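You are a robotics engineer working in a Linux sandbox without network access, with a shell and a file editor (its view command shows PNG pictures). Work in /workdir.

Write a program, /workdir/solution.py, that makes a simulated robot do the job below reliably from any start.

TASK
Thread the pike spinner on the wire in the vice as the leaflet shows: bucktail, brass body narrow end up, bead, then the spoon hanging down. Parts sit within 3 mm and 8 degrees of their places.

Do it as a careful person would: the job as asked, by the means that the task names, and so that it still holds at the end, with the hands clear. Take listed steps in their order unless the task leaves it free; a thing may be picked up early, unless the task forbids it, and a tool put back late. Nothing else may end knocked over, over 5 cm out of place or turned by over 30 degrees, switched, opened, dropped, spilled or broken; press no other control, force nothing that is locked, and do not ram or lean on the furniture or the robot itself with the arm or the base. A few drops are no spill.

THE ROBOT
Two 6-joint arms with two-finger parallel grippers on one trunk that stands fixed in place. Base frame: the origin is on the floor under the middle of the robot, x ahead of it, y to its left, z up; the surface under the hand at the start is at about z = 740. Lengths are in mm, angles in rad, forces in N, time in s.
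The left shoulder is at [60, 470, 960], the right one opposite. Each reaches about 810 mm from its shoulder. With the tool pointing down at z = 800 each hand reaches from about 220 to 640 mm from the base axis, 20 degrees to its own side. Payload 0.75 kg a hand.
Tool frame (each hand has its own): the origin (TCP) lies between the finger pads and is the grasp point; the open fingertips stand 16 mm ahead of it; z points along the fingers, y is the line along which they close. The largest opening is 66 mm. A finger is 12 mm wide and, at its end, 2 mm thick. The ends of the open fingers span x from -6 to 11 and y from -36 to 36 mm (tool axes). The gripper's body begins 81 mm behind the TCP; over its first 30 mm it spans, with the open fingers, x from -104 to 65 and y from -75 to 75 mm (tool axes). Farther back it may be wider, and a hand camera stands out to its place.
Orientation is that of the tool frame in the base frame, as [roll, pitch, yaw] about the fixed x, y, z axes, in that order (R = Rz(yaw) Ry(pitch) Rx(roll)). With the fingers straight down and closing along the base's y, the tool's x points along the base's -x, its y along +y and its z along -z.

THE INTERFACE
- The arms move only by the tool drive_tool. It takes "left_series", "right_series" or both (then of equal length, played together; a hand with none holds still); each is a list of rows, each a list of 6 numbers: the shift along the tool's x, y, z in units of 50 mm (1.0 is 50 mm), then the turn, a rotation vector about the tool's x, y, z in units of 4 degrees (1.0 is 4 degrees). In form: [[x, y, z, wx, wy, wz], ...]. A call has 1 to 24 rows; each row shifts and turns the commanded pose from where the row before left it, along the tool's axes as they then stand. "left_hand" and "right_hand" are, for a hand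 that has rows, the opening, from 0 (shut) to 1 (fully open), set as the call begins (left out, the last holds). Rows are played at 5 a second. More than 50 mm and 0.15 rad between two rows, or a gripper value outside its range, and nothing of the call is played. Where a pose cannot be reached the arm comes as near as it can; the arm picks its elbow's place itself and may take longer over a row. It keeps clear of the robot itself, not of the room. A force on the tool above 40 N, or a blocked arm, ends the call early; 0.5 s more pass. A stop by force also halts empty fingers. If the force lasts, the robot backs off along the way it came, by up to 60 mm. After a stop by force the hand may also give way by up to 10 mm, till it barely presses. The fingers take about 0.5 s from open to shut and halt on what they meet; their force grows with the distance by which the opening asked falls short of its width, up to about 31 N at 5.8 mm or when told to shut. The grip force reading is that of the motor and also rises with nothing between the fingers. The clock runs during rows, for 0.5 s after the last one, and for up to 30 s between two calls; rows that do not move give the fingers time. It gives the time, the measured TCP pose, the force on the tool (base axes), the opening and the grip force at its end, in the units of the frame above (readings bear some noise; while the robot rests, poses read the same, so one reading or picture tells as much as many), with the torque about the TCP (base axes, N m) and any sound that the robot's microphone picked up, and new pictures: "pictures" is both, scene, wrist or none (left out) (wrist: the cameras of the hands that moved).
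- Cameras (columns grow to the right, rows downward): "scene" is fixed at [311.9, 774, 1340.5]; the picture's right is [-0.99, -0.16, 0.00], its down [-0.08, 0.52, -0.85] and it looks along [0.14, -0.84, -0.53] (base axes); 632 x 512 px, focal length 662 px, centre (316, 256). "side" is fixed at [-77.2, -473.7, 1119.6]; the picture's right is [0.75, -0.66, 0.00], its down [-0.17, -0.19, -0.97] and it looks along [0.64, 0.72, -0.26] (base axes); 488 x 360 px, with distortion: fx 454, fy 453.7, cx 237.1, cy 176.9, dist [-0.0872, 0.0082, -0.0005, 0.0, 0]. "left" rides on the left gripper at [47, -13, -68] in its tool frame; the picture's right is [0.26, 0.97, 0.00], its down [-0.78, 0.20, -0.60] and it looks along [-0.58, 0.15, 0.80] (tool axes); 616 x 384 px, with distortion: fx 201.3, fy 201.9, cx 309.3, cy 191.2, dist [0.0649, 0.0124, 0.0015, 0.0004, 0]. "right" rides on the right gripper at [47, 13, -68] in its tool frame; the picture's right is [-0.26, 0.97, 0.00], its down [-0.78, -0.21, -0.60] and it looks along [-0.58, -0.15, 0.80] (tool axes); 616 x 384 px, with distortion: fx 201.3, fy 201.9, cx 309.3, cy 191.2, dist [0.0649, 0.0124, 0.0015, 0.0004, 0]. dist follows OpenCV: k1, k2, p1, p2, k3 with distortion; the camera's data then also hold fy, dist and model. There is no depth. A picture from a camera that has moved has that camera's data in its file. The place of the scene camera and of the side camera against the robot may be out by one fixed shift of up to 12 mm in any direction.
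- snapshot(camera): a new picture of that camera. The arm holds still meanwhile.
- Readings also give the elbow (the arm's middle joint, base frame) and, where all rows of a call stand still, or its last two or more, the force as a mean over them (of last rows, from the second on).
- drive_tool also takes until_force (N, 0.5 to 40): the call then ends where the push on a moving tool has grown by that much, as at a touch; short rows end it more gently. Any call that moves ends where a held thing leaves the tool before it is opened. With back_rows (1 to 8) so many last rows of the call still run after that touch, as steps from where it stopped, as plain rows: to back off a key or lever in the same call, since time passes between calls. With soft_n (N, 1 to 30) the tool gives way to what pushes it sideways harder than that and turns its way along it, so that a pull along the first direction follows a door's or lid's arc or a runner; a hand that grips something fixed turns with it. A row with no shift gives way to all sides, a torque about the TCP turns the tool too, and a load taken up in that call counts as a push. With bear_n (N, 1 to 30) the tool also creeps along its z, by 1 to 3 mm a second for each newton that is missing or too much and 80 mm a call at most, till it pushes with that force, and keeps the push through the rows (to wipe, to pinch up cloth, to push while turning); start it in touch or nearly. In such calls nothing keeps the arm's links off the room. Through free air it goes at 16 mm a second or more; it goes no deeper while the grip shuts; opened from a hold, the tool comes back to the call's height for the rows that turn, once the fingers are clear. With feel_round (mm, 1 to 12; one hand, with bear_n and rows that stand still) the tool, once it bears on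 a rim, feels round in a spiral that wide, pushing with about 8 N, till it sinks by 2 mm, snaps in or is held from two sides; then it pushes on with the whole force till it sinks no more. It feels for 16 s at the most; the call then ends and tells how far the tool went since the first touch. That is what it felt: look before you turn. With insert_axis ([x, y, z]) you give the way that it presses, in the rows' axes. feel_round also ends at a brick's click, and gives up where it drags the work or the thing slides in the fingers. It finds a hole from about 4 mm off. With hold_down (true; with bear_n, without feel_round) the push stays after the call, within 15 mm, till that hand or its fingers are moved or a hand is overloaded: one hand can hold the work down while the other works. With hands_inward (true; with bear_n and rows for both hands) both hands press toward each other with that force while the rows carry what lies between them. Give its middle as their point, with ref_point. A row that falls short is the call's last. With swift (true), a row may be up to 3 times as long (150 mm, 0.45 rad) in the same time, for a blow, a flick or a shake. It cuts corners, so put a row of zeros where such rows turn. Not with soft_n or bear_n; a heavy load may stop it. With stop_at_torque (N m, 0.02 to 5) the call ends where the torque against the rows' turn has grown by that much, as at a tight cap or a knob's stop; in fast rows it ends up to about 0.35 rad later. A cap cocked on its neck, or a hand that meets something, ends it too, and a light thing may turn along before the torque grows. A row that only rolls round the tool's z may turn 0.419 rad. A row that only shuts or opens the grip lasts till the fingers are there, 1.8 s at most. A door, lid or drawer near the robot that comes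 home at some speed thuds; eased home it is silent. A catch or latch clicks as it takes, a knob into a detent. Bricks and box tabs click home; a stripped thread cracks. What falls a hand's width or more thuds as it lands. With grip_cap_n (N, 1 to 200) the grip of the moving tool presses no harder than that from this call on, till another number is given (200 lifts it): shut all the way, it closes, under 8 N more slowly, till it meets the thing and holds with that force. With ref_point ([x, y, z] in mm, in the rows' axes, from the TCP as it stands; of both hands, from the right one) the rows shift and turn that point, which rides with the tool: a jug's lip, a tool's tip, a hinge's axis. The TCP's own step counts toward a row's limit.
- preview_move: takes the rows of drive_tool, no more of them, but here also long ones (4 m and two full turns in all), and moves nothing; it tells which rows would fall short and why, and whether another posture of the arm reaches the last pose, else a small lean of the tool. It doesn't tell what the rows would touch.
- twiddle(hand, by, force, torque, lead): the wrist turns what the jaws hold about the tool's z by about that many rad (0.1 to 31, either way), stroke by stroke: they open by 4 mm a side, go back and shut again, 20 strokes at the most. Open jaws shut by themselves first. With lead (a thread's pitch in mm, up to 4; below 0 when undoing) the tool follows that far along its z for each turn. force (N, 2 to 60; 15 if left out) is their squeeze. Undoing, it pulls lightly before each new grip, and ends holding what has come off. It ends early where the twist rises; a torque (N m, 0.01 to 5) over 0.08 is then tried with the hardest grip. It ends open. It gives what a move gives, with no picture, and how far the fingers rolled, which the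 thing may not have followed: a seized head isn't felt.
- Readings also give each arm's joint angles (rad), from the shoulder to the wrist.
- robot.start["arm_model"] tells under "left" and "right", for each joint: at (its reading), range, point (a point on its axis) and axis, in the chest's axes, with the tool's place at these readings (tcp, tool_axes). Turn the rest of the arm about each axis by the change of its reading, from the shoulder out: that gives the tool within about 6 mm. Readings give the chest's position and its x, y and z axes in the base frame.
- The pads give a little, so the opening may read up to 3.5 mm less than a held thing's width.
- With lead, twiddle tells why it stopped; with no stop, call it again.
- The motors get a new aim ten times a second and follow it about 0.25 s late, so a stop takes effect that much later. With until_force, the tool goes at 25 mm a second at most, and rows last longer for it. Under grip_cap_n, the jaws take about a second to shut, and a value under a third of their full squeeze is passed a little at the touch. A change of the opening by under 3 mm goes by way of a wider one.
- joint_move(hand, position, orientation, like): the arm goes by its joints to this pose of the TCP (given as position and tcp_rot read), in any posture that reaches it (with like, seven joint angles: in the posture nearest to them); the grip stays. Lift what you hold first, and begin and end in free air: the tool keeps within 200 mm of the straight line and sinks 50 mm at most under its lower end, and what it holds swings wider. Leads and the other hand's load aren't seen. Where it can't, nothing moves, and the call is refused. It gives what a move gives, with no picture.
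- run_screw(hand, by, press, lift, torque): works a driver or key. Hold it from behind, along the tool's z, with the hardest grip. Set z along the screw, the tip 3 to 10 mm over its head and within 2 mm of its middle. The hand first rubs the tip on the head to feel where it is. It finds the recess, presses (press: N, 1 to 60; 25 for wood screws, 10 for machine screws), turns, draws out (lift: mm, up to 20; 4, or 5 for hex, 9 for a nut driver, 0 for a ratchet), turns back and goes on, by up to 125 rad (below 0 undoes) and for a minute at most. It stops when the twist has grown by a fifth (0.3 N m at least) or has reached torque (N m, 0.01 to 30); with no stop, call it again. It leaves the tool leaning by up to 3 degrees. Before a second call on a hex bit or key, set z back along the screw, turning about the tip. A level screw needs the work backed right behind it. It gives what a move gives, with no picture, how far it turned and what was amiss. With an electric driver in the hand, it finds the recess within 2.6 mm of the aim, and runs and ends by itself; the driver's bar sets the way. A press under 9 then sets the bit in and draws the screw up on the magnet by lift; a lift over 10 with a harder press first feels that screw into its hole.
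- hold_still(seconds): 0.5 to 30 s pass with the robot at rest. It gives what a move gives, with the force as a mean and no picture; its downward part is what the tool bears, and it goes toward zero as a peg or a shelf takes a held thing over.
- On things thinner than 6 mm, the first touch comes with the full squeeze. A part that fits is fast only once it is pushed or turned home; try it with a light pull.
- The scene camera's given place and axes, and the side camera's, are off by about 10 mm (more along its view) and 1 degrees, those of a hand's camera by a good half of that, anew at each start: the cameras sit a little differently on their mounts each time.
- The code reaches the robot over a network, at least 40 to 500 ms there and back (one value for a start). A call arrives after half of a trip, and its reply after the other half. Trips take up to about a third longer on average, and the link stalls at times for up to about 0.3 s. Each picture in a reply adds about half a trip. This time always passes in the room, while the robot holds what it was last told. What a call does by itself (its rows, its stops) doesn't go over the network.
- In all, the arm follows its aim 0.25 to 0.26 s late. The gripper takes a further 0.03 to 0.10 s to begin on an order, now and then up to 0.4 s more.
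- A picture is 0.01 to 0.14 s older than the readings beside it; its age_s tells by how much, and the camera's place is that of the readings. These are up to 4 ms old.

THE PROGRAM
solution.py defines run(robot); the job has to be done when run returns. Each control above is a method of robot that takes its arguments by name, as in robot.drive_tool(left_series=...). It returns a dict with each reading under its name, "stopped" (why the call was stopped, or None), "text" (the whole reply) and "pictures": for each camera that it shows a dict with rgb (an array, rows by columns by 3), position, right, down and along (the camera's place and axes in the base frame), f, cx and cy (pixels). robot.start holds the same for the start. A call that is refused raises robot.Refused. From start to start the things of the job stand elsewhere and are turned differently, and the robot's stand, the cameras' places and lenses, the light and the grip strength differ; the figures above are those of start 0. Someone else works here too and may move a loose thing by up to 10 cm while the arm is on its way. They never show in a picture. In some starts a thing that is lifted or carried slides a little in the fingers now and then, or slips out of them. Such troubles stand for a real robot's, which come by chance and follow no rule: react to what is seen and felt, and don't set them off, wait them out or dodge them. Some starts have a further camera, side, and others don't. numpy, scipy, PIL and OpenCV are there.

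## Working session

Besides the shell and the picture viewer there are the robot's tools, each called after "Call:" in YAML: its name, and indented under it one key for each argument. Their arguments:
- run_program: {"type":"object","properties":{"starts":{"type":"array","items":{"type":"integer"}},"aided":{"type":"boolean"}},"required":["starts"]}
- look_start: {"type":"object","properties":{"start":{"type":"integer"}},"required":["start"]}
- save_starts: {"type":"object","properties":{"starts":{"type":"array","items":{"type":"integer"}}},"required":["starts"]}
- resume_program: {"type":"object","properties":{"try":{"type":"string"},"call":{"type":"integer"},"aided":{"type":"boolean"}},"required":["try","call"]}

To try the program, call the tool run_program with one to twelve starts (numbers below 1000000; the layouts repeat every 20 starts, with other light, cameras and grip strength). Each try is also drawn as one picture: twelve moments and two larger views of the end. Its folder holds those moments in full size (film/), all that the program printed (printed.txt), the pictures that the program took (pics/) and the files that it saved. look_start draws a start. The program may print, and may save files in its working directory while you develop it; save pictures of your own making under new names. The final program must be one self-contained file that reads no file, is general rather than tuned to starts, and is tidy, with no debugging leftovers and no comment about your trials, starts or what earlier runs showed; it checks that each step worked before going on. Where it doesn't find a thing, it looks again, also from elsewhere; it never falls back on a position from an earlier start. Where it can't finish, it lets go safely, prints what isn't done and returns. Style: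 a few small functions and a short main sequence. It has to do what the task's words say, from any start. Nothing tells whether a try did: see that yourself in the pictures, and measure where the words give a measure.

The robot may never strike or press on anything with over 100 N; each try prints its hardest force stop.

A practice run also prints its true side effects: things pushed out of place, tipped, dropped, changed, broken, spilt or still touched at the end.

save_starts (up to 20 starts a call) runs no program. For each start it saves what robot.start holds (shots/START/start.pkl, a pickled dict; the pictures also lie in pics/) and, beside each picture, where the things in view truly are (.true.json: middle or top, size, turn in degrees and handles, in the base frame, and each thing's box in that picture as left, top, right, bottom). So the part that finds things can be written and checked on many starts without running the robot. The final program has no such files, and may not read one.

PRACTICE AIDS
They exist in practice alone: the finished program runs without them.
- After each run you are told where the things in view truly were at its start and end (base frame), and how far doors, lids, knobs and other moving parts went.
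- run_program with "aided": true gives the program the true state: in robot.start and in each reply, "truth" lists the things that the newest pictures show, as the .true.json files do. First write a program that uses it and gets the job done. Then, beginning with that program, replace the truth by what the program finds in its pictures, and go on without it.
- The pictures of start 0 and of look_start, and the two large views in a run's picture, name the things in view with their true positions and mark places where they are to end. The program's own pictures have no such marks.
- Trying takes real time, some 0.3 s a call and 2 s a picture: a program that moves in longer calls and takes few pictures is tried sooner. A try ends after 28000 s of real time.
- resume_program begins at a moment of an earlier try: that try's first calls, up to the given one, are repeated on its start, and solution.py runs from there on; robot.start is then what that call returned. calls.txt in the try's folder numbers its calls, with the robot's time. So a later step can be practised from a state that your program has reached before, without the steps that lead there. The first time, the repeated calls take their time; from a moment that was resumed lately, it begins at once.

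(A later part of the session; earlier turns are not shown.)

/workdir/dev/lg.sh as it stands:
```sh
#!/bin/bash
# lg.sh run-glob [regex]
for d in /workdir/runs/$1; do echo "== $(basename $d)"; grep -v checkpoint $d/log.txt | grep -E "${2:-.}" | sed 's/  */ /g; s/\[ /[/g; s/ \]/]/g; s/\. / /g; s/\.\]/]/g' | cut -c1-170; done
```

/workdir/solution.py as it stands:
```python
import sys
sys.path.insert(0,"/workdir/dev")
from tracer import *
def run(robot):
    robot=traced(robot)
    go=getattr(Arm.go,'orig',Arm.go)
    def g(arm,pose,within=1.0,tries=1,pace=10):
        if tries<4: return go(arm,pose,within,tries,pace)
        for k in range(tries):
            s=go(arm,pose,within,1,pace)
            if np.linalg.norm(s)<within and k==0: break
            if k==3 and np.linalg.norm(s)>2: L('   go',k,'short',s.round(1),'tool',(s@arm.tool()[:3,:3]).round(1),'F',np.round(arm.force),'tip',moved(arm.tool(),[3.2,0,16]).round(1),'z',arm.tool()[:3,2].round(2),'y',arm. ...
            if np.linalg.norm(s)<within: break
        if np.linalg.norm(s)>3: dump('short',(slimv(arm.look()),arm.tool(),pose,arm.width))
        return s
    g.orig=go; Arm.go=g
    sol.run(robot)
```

Call:
run_program:
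  starts: [231,232,233,234,235,236,237,238,239,240,241,247]
  aided: true

```text
start 231: the program ran to its end; ended at 703 s after 363 calls; force stops 0; side effects: none; picture: runs/052_start231/film.png
truly, at the start (base frame, mm): yellow bucktail middle [375.0, 52.0, 760.0], turned -35.0 degrees; brass spinner body middle [425.0, 222.0, 764.0], turned 113.0 degrees; red bead middle [428.0, 76.0, 757.0], turned -122.0 degrees; spinner spoon middle [376.0, -35.0, 744.0], turned 110.0 degrees; spinner vice middle [520.0, 150.0, 846.0], turned -90.0 degrees; spinner board middle [520.0, 150.0, 779.0], turned -90.0 degrees
truly, at the end (base frame, mm): yellow bucktail middle [520.0, 150.0, 832.0], turned -40.0 degrees; brass spinner body middle [520.0, 151.0, 866.0], turned 67.0 degrees; red bead middle [520.0, 151.0, 887.0], turned -113.0 degrees; spinner spoon middle [521.0, 146.0, 880.0], turned -86.0 degrees; spinner vice middle [520.0, 150.0, 846.0], turned -90.0 degrees
361 The spinner is threaded.

start 232: the program ran to its end; ended at 716 s after 350 calls; force stops 0; side effects: none; picture: runs/052_start232/film.png
truly, at the start (base frame, mm): yellow bucktail middle [377.0, -17.0, 760.0], turned -71.0 degrees; brass spinner body middle [486.0, 105.0, 764.0], turned 155.0 degrees; red bead middle [425.0, -91.0, 757.0], turned -97.0 degrees; spinner spoon middle [455.0, 57.0, 758.0], turned 132.0 degrees; spinner vice middle [520.0, -50.0, 846.0], turned -90.0 degrees; spinner board middle [520.0, -50.0, 779.0], turned -90.0 degrees
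truly, at the end (base frame, mm): yellow bucktail middle [519.0, -49.0, 832.0], turned -11.0 degrees; brass spinner body middle [519.0, -49.0, 866.0], turned 97.0 degrees; red bead middle [519.0, -49.0, 887.0], turned -4.0 degrees; spinner spoon middle [520.0, -54.0, 880.0], turned -91.0 degrees
348 The spinner is threaded.

start 233: the program ran to its end; ended at 541 s after 290 calls; force stops 0; side effects: none; picture: runs/052_start233/film.png
truly, at the start (base frame, mm): yellow bucktail middle [514.0, -72.0, 770.0], turned 14.0 degrees; brass spinner body middle [541.0, 218.0, 754.0], turned -138.0 degrees; red bead middle [452.0, 23.0, 747.0], turned -11.0 degrees; spinner spoon middle [488.0, -251.0, 744.0], turned 59.0 degrees; spinner vice middle [570.0, 0.0, 846.0], turned -90.0 degrees; spinner board middle [570.0, 0.0, 779.0], turned -90.0 degrees
truly, at the end (base frame, mm): yellow bucktail middle [569.0, 0.0, 832.0], turned 58.0 degrees; brass spinner body middle [569.0, 0.0, 866.0], turned -86.0 degrees; red bead middle [569.0, 0.0, 887.0], turned -71.0 degrees; spinner spoon middle [570.0, -4.0, 880.0], turned -88.0 degrees
288 The spinner is threaded.

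start 234: the program ran to its end; ended at 999 s after 504 calls; force stops 0; side effects: none; picture: runs/052_start234/film.png
truly, at the start (base frame, mm): yellow bucktail middle [501.0, 201.0, 770.0], turned -64.0 degrees; brass spinner body middle [375.0, 78.0, 754.0], turned -81.0 degrees; red bead middle [610.0, 60.0, 757.0], turned 5.0 degrees; spinner spoon middle [416.0, 28.0, 750.0], turned -178.0 degrees; spinner vice middle [520.0, 50.0, 846.0], turned -90.0 degrees; spinner board middle [520.0, 50.0, 779.0], turned -90.0 degrees
truly, at the end (base frame, mm): yellow bucktail middle [521.0, 51.0, 832.0], turned -94.0 degrees; brass spinner body middle [521.0, 51.0, 866.0], turned -58.0 degrees; red bead middle [521.0, 51.0, 887.0], turned 121.0 degrees; spinner spoon middle [520.0, 46.0, 880.0], turned -89.0 degrees
119 Trying again: the body is not where it was.
263 Trying again: the bead does not go on the wire.
381 Trying again: the spoon does not sit in the fingers as it should.
502 The spinner is threaded.

start 235: the program ran to its end; ended at 743 s after 379 calls; force stops 0; side effects: none; picture: runs/052_start235/film.png
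truly, at the start (base frame, mm): yellow bucktail middle [477.0, 146.0, 771.0], turned -89.0 degrees; brass spinner body middle [443.0, 246.0, 764.0], turned 17.0 degrees; red bead middle [416.0, 29.0, 757.0], turned 115.0 degrees; spinner spoon middle [549.0, 133.0, 758.0], turned -157.0 degrees; spinner vice middle [520.0, 50.0, 846.0], turned -90.0 degrees; spinner board middle [520.0, 50.0, 779.0], turned -90.0 degrees
truly, at the end (base frame, mm): yellow bucktail middle [516.0, 52.0, 832.0], turned 13.0 degrees; brass spinner body middle [515.0, 53.0, 866.0], turned -137.0 degrees; red bead middle [515.0, 52.0, 887.0], turned 148.0 degrees; spinner spoon middle [515.0, 49.0, 880.0], turned -89.0 degrees
76 Trying again: the bucktail stuck on a pin of the board.
377 The spinner is threaded.

start 236: the program ran to its end; ended at 760 s after 404 calls; force stops 0; side effects: none; picture: runs/052_start236/film.png
truly, at the start (base frame, mm): yellow bucktail middle [505.0, 261.0, 750.0], turned -174.0 degrees; brass spinner body middle [575.0, 116.0, 764.0], turned -12.0 degrees; red bead middle [589.0, -218.0, 747.0], turned -11.0 degrees; spinner spoon middle [457.0, -145.0, 751.0], turned -172.0 degrees; spinner vice middle [570.0, 0.0, 846.0], turned -90.0 degrees; spinner board middle [570.0, 0.0, 779.0], turned -90.0 degrees
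truly, at the end (base frame, mm): yellow bucktail middle [570.0, 0.0, 832.0], turned -46.0 degrees; brass spinner body middle [570.0, -1.0, 866.0], turned 11.0 degrees; red bead middle [570.0, -2.0, 887.0], turned -29.0 degrees; spinner spoon middle [571.0, -5.0, 880.0], turned -91.0 degrees
131 Trying again: the left hand stopped: stopped in row 8 (left hand): the held thing left the tool; the commanded
402 The spinner is threaded.

start 237: the program ran to its end; ended at 1137 s after 514 calls; force stops 0; side effects: none; picture: runs/052_start237/film.png
truly, at the start (base frame, mm): yellow bucktail middle [566.0, 226.0, 770.0], turned -46.0 degrees; brass spinner body middle [560.0, 158.0, 764.0], turned 7.0 degrees; red bead middle [500.0, -21.0, 747.0], turned 70.0 degrees; spinner spoon middle [490.0, -152.0, 748.0], turned -98.0 degrees; spinner vice middle [620.0, 50.0, 846.0], turned -90.0 degrees; spinner board middle [620.0, 50.0, 779.0], turned -90.0 degrees
truly, at the end (base frame, mm): yellow bucktail middle [622.0, 49.0, 832.0], turned -128.0 degrees; brass spinner body middle [622.0, 49.0, 866.0], turned 58.0 degrees; red bead middle [621.0, 50.0, 887.0], turned 8.0 degrees; spinner spoon middle [621.0, 45.0, 880.0], turned -89.0 degrees
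131 Trying again: the left hand stopped: stopped in row 24 (left hand): the held thing left the tool; the commande
200 Trying again: the fingers do not get round the body.
512 The spinner is threaded.

start 238: the program ran to its end; ended at 986 s after 543 calls; force stops 0; side effects: none; picture: runs/052_start238/film.png
truly, at the start (base frame, mm): yellow bucktail middle [658.0, -175.0, 749.0], turned -74.0 degrees; brass spinner body middle [513.0, -254.0, 764.0], turned 141.0 degrees; red bead middle [497.0, 185.0, 748.0], turned 172.0 degrees; spinner spoon middle [544.0, -205.0, 758.0], turned -170.0 degrees; spinner vice middle [520.0, -50.0, 846.0], turned -90.0 degrees; spinner board middle [520.0, -50.0, 779.0], turned -90.0 degrees
truly, at the end (base frame, mm): yellow bucktail middle [521.0, -50.0, 832.0], turned 168.0 degrees; brass spinner body middle [521.0, -50.0, 866.0], turned 114.0 degrees; red bead middle [521.0, -51.0, 887.0], turned 57.0 degrees; spinner spoon middle [520.0, -55.0, 880.0], turned -92.0 degrees
326 Trying again: the bead does not go on the wire.
541 The spinner is threaded.

start 239: the program ran to its end; ended at 747 s after 368 calls; force stops 0; side effects: none; picture: runs/052_start239/film.png
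truly, at the start (base frame, mm): yellow bucktail middle [414.0, 153.0, 770.0], turned 146.0 degrees; brass spinner body middle [451.0, -58.0, 764.0], turned 53.0 degrees; red bead middle [592.0, 318.0, 757.0], turned 7.0 degrees; spinner spoon middle [387.0, -25.0, 744.0], turned -48.0 degrees; spinner vice middle [520.0, 150.0, 846.0], turned -90.0 degrees; spinner board middle [520.0, 150.0, 779.0], turned -90.0 degrees; pike spinner leaflet middle [774.0, 162.0, 873.0], turned -90.0 degrees
truly, at the end (base frame, mm): yellow bucktail middle [520.0, 152.0, 832.0], turned 105.0 degrees; brass spinner body middle [520.0, 152.0, 866.0], turned -16.0 degrees; red bead middle [521.0, 151.0, 887.0], turned 18.0 degrees; spinner spoon middle [521.0, 146.0, 880.0], turned -88.0 degrees; spinner vice middle [520.0, 151.0, 846.0], turned -90.0 degrees
366 The spinner is threaded.

start 240: the program ran to its end; ended at 659 s after 330 calls; force stops 0; side effects: none; picture: runs/052_start240/film.png
truly, at the start (base frame, mm): yellow bucktail middle [379.0, 71.0, 760.0], turned -82.0 degrees; brass spinner body middle [423.0, -58.0, 764.0], turned 108.0 degrees; red bead middle [569.0, 209.0, 757.0], turned 145.0 degrees; spinner spoon middle [436.0, -14.0, 758.0], turned 155.0 degrees; spinner vice middle [520.0, 50.0, 846.0], turned -90.0 degrees; spinner board middle [520.0, 50.0, 779.0], turned -90.0 degrees
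truly, at the end (base frame, mm): yellow bucktail middle [520.0, 51.0, 832.0], turned -134.0 degrees; brass spinner body middle [519.0, 50.0, 866.0], turned 152.0 degrees; red bead middle [519.0, 51.0, 887.0], turned 97.0 degrees; spinner spoon middle [519.0, 47.0, 880.0], turned -90.0 degrees
328 The spinner is threaded.

start 241: the program ran to its end; ended at 954 s after 445 calls; force stops 0; side effects: none; picture: runs/052_start241/film.png
truly, at the start (base frame, mm): yellow bucktail middle [556.0, 71.0, 770.0], turned 35.0 degrees; brass spinner body middle [512.0, 268.0, 764.0], turned 98.0 degrees; red bead middle [495.0, -107.0, 747.0], turned -162.0 degrees; spinner spoon middle [464.0, -45.0, 758.0], turned -137.0 degrees; spinner vice middle [520.0, 150.0, 846.0], turned -90.0 degrees; spinner board middle [520.0, 150.0, 779.0], turned -90.0 degrees; pike spinner leaflet middle [780.0, 161.0, 873.0], turned -81.0 degrees
truly, at the end (base frame, mm): yellow bucktail middle [521.0, 151.0, 832.0], turned -74.0 degrees; brass spinner body middle [520.0, 151.0, 866.0], turned 70.0 degrees; red bead middle [520.0, 151.0, 887.0], turned 103.0 degrees; spinner spoon middle [520.0, 147.0, 880.0], turned -92.0 degrees; spinner vice middle [520.0, 151.0, 846.0], turned -90.0 degrees
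443 The spinner is threaded.

start 247: the program ran to its end; ended at 802 s after 360 calls; force stops 0; side effects: none; picture: runs/052_start247/film.png
truly, at the start (base frame, mm): yellow bucktail middle [496.0, 305.0, 770.0], turned -56.0 degrees; brass spinner body middle [536.0, -30.0, 764.0], turned 12.0 degrees; red bead middle [437.0, 274.0, 757.0], turned 16.0 degrees; spinner spoon middle [453.0, -112.0, 744.0], turned -148.0 degrees; spinner vice middle [520.0, 150.0, 846.0], turned -90.0 degrees; spinner board middle [520.0, 150.0, 779.0], turned -90.0 degrees; pike spinner leaflet middle [768.0, 122.0, 873.0], turned -92.0 degrees
truly, at the end (base frame, mm): yellow bucktail middle [520.0, 152.0, 832.0], turned -83.0 degrees; brass spinner body middle [520.0, 152.0, 866.0], turned -61.0 degrees; red bead middle [520.0, 152.0, 887.0], turned 26.0 degrees; spinner spoon middle [520.0, 147.0, 880.0], turned -92.0 degrees; spinner vice middle [520.0, 151.0, 846.0], turned -90.0 degrees
358 The spinner is threaded.
```

```bash
cd /workdir/dev; ./lg.sh 052_start234 | sed -n '10,75p' | cut -c1-135; ./lg.sh 052_start238 'bead|bore|PRINT|sight|SIGHT|alone' | sed -n '10,40p' | cut -c1-135
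```

```text
93 lowered [0.1 -0.1 836] [0.1, -0.6, 3.8]
106 seat bucktail 2 0.74 [-0 -0.1 831.9] [-171 0 178] yaw 8 true [0 1 832] y-94 t0 vice true [0 0 846] y-90 t0
116 match body 3 0.9 [-143.4 28.8 753.6] [-106 0 106] true [-145 28 754] y-81 t0
116 pick body right -0.3 hold [1.21 0 6.94] [-0.64 0 -0.77] heading 49
119 PRINT Trying again: the body is not where it was.
130 match body 3 0.44 [-142.2 36.7 747.2] [-80 100 9] true [-139 81 754] y-80 t0
130 pick body right -0.1 hold [1.21 -0 6.94] [-0.64 0 -0.77] heading 49
145 picked w 12.8 hold [1.53 -0.15 6.79]
149 alone [9.2 0.1 17.2] 0.8
154 sight tip [1.4 0.5 941.5] mouth [-1.7 -1.6 15] hold [9.4 0.2 16.7] 0.79 true [-2 -2 970] y-60 t1
157 sight tip [1.4 1.1 941.5] mouth [-0.4 -0.2 9.5] hold [9.4 0.3 16.7] 0.85 true [0 0 964] y-60 t2
163 sight tip [1.3 0.8 941.5] mouth [-0.2 -0.6 -16.4] hold [9.4 0.4 16.5] 0.91 true [0 -1 938] y-61 t2
169 lowered [0.7 0.5 867.6] [1.8, 1.9, 4.4]
181 seat body 2 0.9 [0 0.2 865.8] [-98 2 100] yaw 2 true [0 0 866] y-62 t0 vice true [0 0 846] y-90 t0
190 match bead 3 0.92 [90.5 9 758] [51 0 -51] true [90 10 757] y5 t0
190 bore [90.5 9 758] [0 0 180]
190 pick bead left 0.2 hold [3.91 -0 10] [-0.79 0 -0.62] heading -73
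202 picked w 14.5 hold [4.34 -0.85 10.26]
206 alone [6.2 0 11.7] 0.86
212 sight tip [-0.4 -0.3 943] mouth [0.1 -1 16.8] hold [6.3 -0.1 11.4] 0.92 true [0 -1 965] y-1 t26
215 sight tip [-0.2 -0.8 943] mouth [0.6 0.2 8.2] hold [6.4 0.1 11.5] 0.92 true [1 0 956] y-1 t25
224 sight tip [-0 -0.9 942.5] mouth [0.3 -0.1 12.2] hold [6.2 0 11.7] 0.93 true [0 0 960] y-1 t25
231 sight tip [0 -0.5 942.7] mouth [1.2 0.3 13.5] hold [6.3 0.1 11.4] 0.94 true [1 0 961] y-2 t25
240 sight tip [0 -0.5 942.5] mouth [0.2 0.3 8.3] hold [6.3 0.2 11.5] 0.91 true [0 0 956] y-2 t24
251 sight tip [-0.2 -0.9 942.5] mouth [0.7 0.9 7.8] hold [6.2 0.2 11.6] 0.9 true [1 0 955] y-2 t24
258 sight tip [0.3 -0.8 942.7] mouth [0.2 0.2 11.5] hold [6.1 0.1 11.6] 0.94 true [0 0 959] y-2 t25
263 PRINT Trying again: the bead does not go on the wire.
275 set down [-72 -120 756.9] [0 0 180]
287 match bead 3 0.99 [-70.3 -119.2 756.8] [-45 0 45] true [-72 -120 757] y60 t0
287 bore [-70.3 -119.2 756.8] [0 0 180]
287 pick bead right 0.1 hold [4.36 0 12] [-0.64 0 -0.77] heading 49
300 picked w 14.0 hold [3.62 0.14 12.38]
304 alone [3.2 -0.2 11.9] 0.84
309 sight tip [1.3 0.1 941.8] mouth [-2.9 -2 17.2] hold [3.6 -0 10.7] 0.88 true [-2 -2 965] y112 t1
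312 sight tip [0.9 -0 941.8] mouth [-0.2 0.3 10.4] hold [3.7 -0 10.8] 0.86 true [0 0 958] y112 t1
318 sight tip [1.3 0.4 941.8] mouth [-0.8 -0.5 -17.6] hold [3.7 -0.1 10.9] 0.95 true [-1 -1 930] y112 t1
323 lowered [0.2 -1.1 889.7] [0.9, 0.6, 1.3]
336 seat bead 2 0.92 [-0.1 0.1 887.2] [60 1 -58] yaw 2 true [0 -1 887] y116 t0 vice true [0 0 846] y-90 t0
346 match spoon 3 0.92 [-84.6 -15.4 758.7] [28 50 163] true [-104 -22 750] y-179 t50
346 pick spoon left -0.5 hold [5.16 0 10.21] [-0.99 0 -0.14] heading -43
362 picked w 8.1 hold [4.14 -0.2 10.27]
367 alone [8.9 -0.2 12.9] 0.41
381 PRINT Trying again: the spoon does not sit in the fingers as it should.
393 set down [-58.1 124.8 767.5] [28 50 163]
405 match spoon 3 0.92 [-56.1 123.9 758] [33 62 166] true [-75 114 754] y-174 t62
405 pick spoon left -0.6 hold [4.99 0 10.21] [-0.99 0 -0.14] heading -43
417 go 3 short [-0.1 1.3 -2.1] tool [0.1 1.2 2.2] F [-0 -1 2] tip [-52.7 125.1 756.3] z [0.3 0.18 -0.94] y [-0.55 0.84 -0.01] w 25.8
421 picked w 8.2 hold [5.05 1.25 12.45]
425 alone [6.7 -0 12.7] 0.81
433 sight tip [-0.7 -0.3 942.7] mouth [2.4 -0.1 20.6] hold [6.6 0.1 12.9] 0.84 true [-3 5 948] y131 t0
436 sight tip [-1 -0.2 943.2] mouth [0.2 -0.2 7.4] hold [6.7 0.1 12.6] 0.77 true [-6 5 935] y131 t1
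442 sight tip [-0.2 -0.5 943.5] mouth [0 0.7 -17] hold [6.6 0.2 12.9] 0.74 true [-5 5 910] y131 t1
446 lowered [0.3 0.3 904] [-0.3, 0.0, 2.1]
454 swivel left [135 189] w 8.1 at [-0.2 0.5 902.5] [46 0 142] yaw -171
467 seat spoon 2 0.8 [0.3 -0 901.1] [-168 8 -7] yaw -175 true [-4 0 880] y-174 t8 vice true [0 0 846] y-90 t0
467 sleeve right [-1 0 -0.09] 180
470 align 0.28 [0.1 1 0]
474 align 0.32 [0.2 1 0.5]
490 swivel right [-175 -90] w 8.3 at [1.7 0.2 901.1] [161 0 109] yaw -90
502 seat spoon 2 0.82 [0 0.5 901.2] [-92 7 3] yaw -89 true [0 -4 880] y-89 t7 vice true [0 0 846] y-90 t0
502 PRINT The spinner is threaded.
189 alone [1.8 0.1 4] 0.79
194 sight tip [0.5 -0.7 941.3] mouth [-0.7 0.8 16.6] hold [1.3 -0.1 4.7] 0.87 true [-1 0 971] y111 t1
197 sight tip [0.3 -1.2 941.3] mouth [-0.7 -1.4 10.5] hold [1.4 -0.1 4.4] 0.85 true [-1 -2 965] y112 t2
205 sight tip [0.4 -0.8 941.3] mouth [0.1 -0.8 -18.2] hold [2 0.1 3.7] 0.76 true [0 -1 936] y112 t3
232 match bead 3 0.87 [-23.2 234.5 748.1] [-177 0 177] true [-23 235 748] y172 t112
258 bore [-23.2 234.5 748.1] [130 117 0]
258 pick bead left -0.1 hold [2.94 0 10] [-0.98 0 0.17] heading -49
276 alone [1.4 0.2 8.9] 0.83
281 sight tip [-2 -0.8 942.7] mouth [1.3 -0.5 14.5] hold [1.7 0.2 8.1] 0.79 true [-1 1 961] y88 t11
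284 sight tip [-2.1 -0.7 942.7] mouth [-1 -0.4 8.9] hold [2 0.2 7.5] 0.66 true [-3 1 955] y88 t11
291 sight tip [-2.2 -0.5 942.5] mouth [0.5 0 11.4] hold [1.7 0.2 8.2] 0.75 true [-2 2 957] y88 t11
298 sight tip [-2.3 -0.6 942.7] mouth [0.6 0.9 10.1] hold [1.4 0.2 7.5] 0.73 true [-3 3 956] y79 t12
308 sight tip [-2.2 -0.4 942.5] mouth [-0.2 0.5 10.1] hold [1.6 0.2 6.9] 0.85 true [-3 2 956] y79 t12
315 sight tip [-2.5 -0.2 942.5] mouth [0.4 -0.1 11.4] hold [1.7 0.2 6.6] 0.85 true [-2 2 957] y79 t12
322 sight tip [-2.3 -0.6 942.7] mouth [-1.7 0.1 11.2] hold [1.9 0.2 6.2] 0.8 true [-4 1 957] y79 t12
326 PRINT Trying again: the bead does not go on the wire.
349 match bead 3 0.84 [-21.6 231.5 748.1] [101 0 -101] true [-21 232 748] y-161 t112
355 bore [-21.6 231.5 748.1] [124 114 0]
355 pick bead left -0.3 hold [2.98 0 10] [-0.98 0 0.17] heading -49
374 alone [2.8 0.2 10.6] 0.86
379 sight tip [-1.6 -0.7 943] mouth [-0.2 -1.2 20.1] hold [2.8 0.1 10.6] 0.86 true [0 -2 968] y55 t4
382 sight tip [-1.9 -0.7 943] mouth [-0.1 -0.2 9.2] hold [2.9 0.1 10.4] 0.83 true [0 -1 957] y55 t3
388 sight tip [-1.6 -1.1 942.7] mouth [0.5 -0.6 -14.3] hold [2.8 0.1 10.6] 0.79 true [1 -2 934] y55 t3
406 seat bead 2 0.98 [0.1 -0 887] [-36 0 35] yaw -1 true [1 -2 887] y58 t0 vice true [1 -1 846] y-90 t0
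434 alone [5.6 0.1 7.5] 0.68
442 sight tip [-0.5 -1.7 941.3] mouth [1.6 0.4 20.3] hold [5.4 -0 8] 0.72 true [5 5 948] y54 t2
445 sight tip [-0.4 -1.7 941.3] mouth [0.3 -0.2 9.3] hold [5.3 -0 8.3] 0.77 true [4 4 937] y54 t0
451 sight tip [0 -1.6 941.3] mouth [-0.4 0.1 -16.7] hold [5.2 -0.1 8.3] 0.73 true [4 5 911] y53 t0
541 PRINT The spinner is threaded.
```

View /workdir/runs/052_start235/film.png

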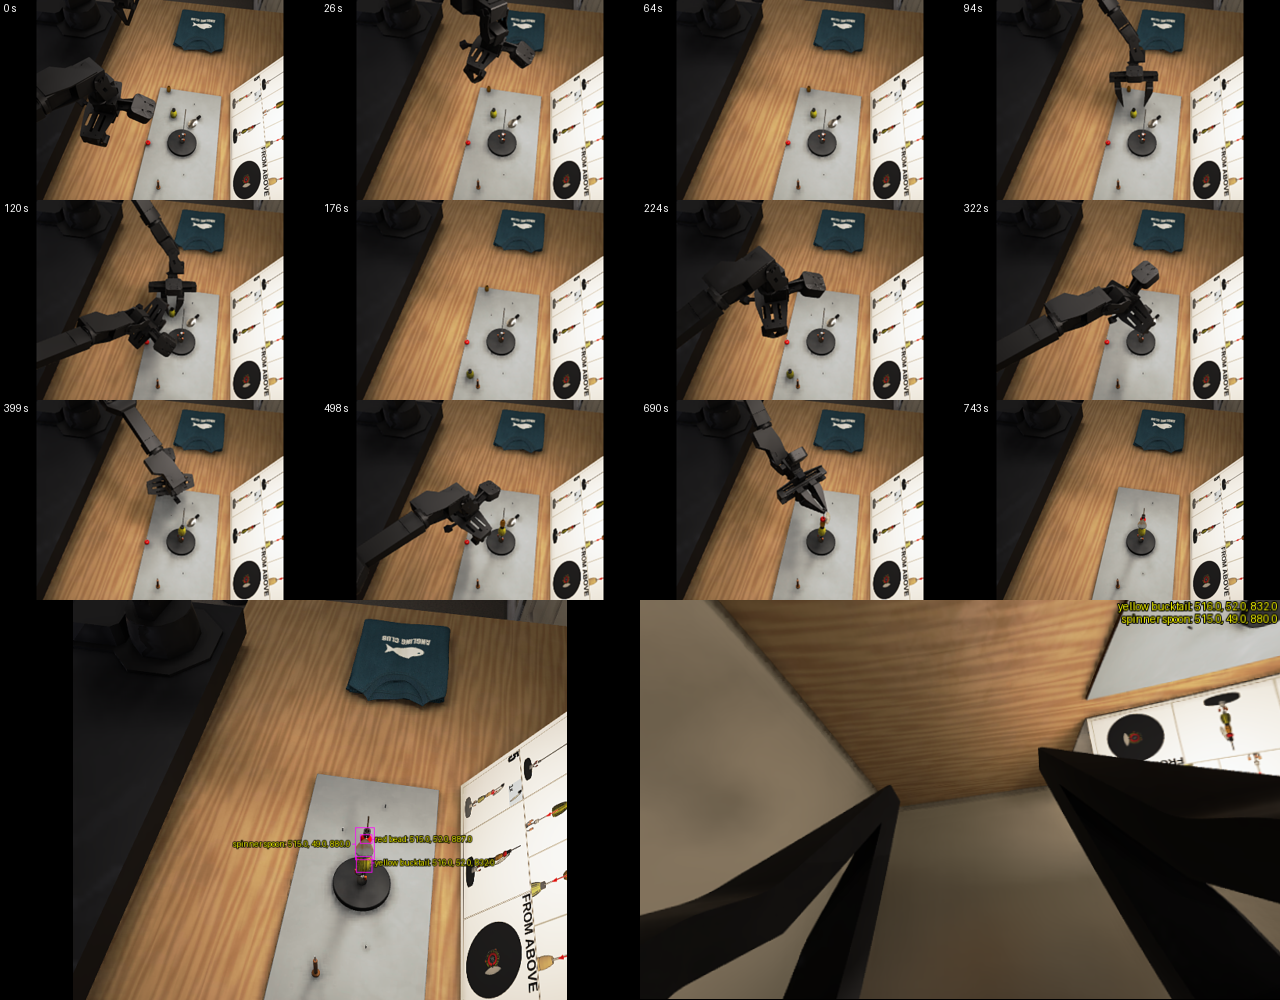

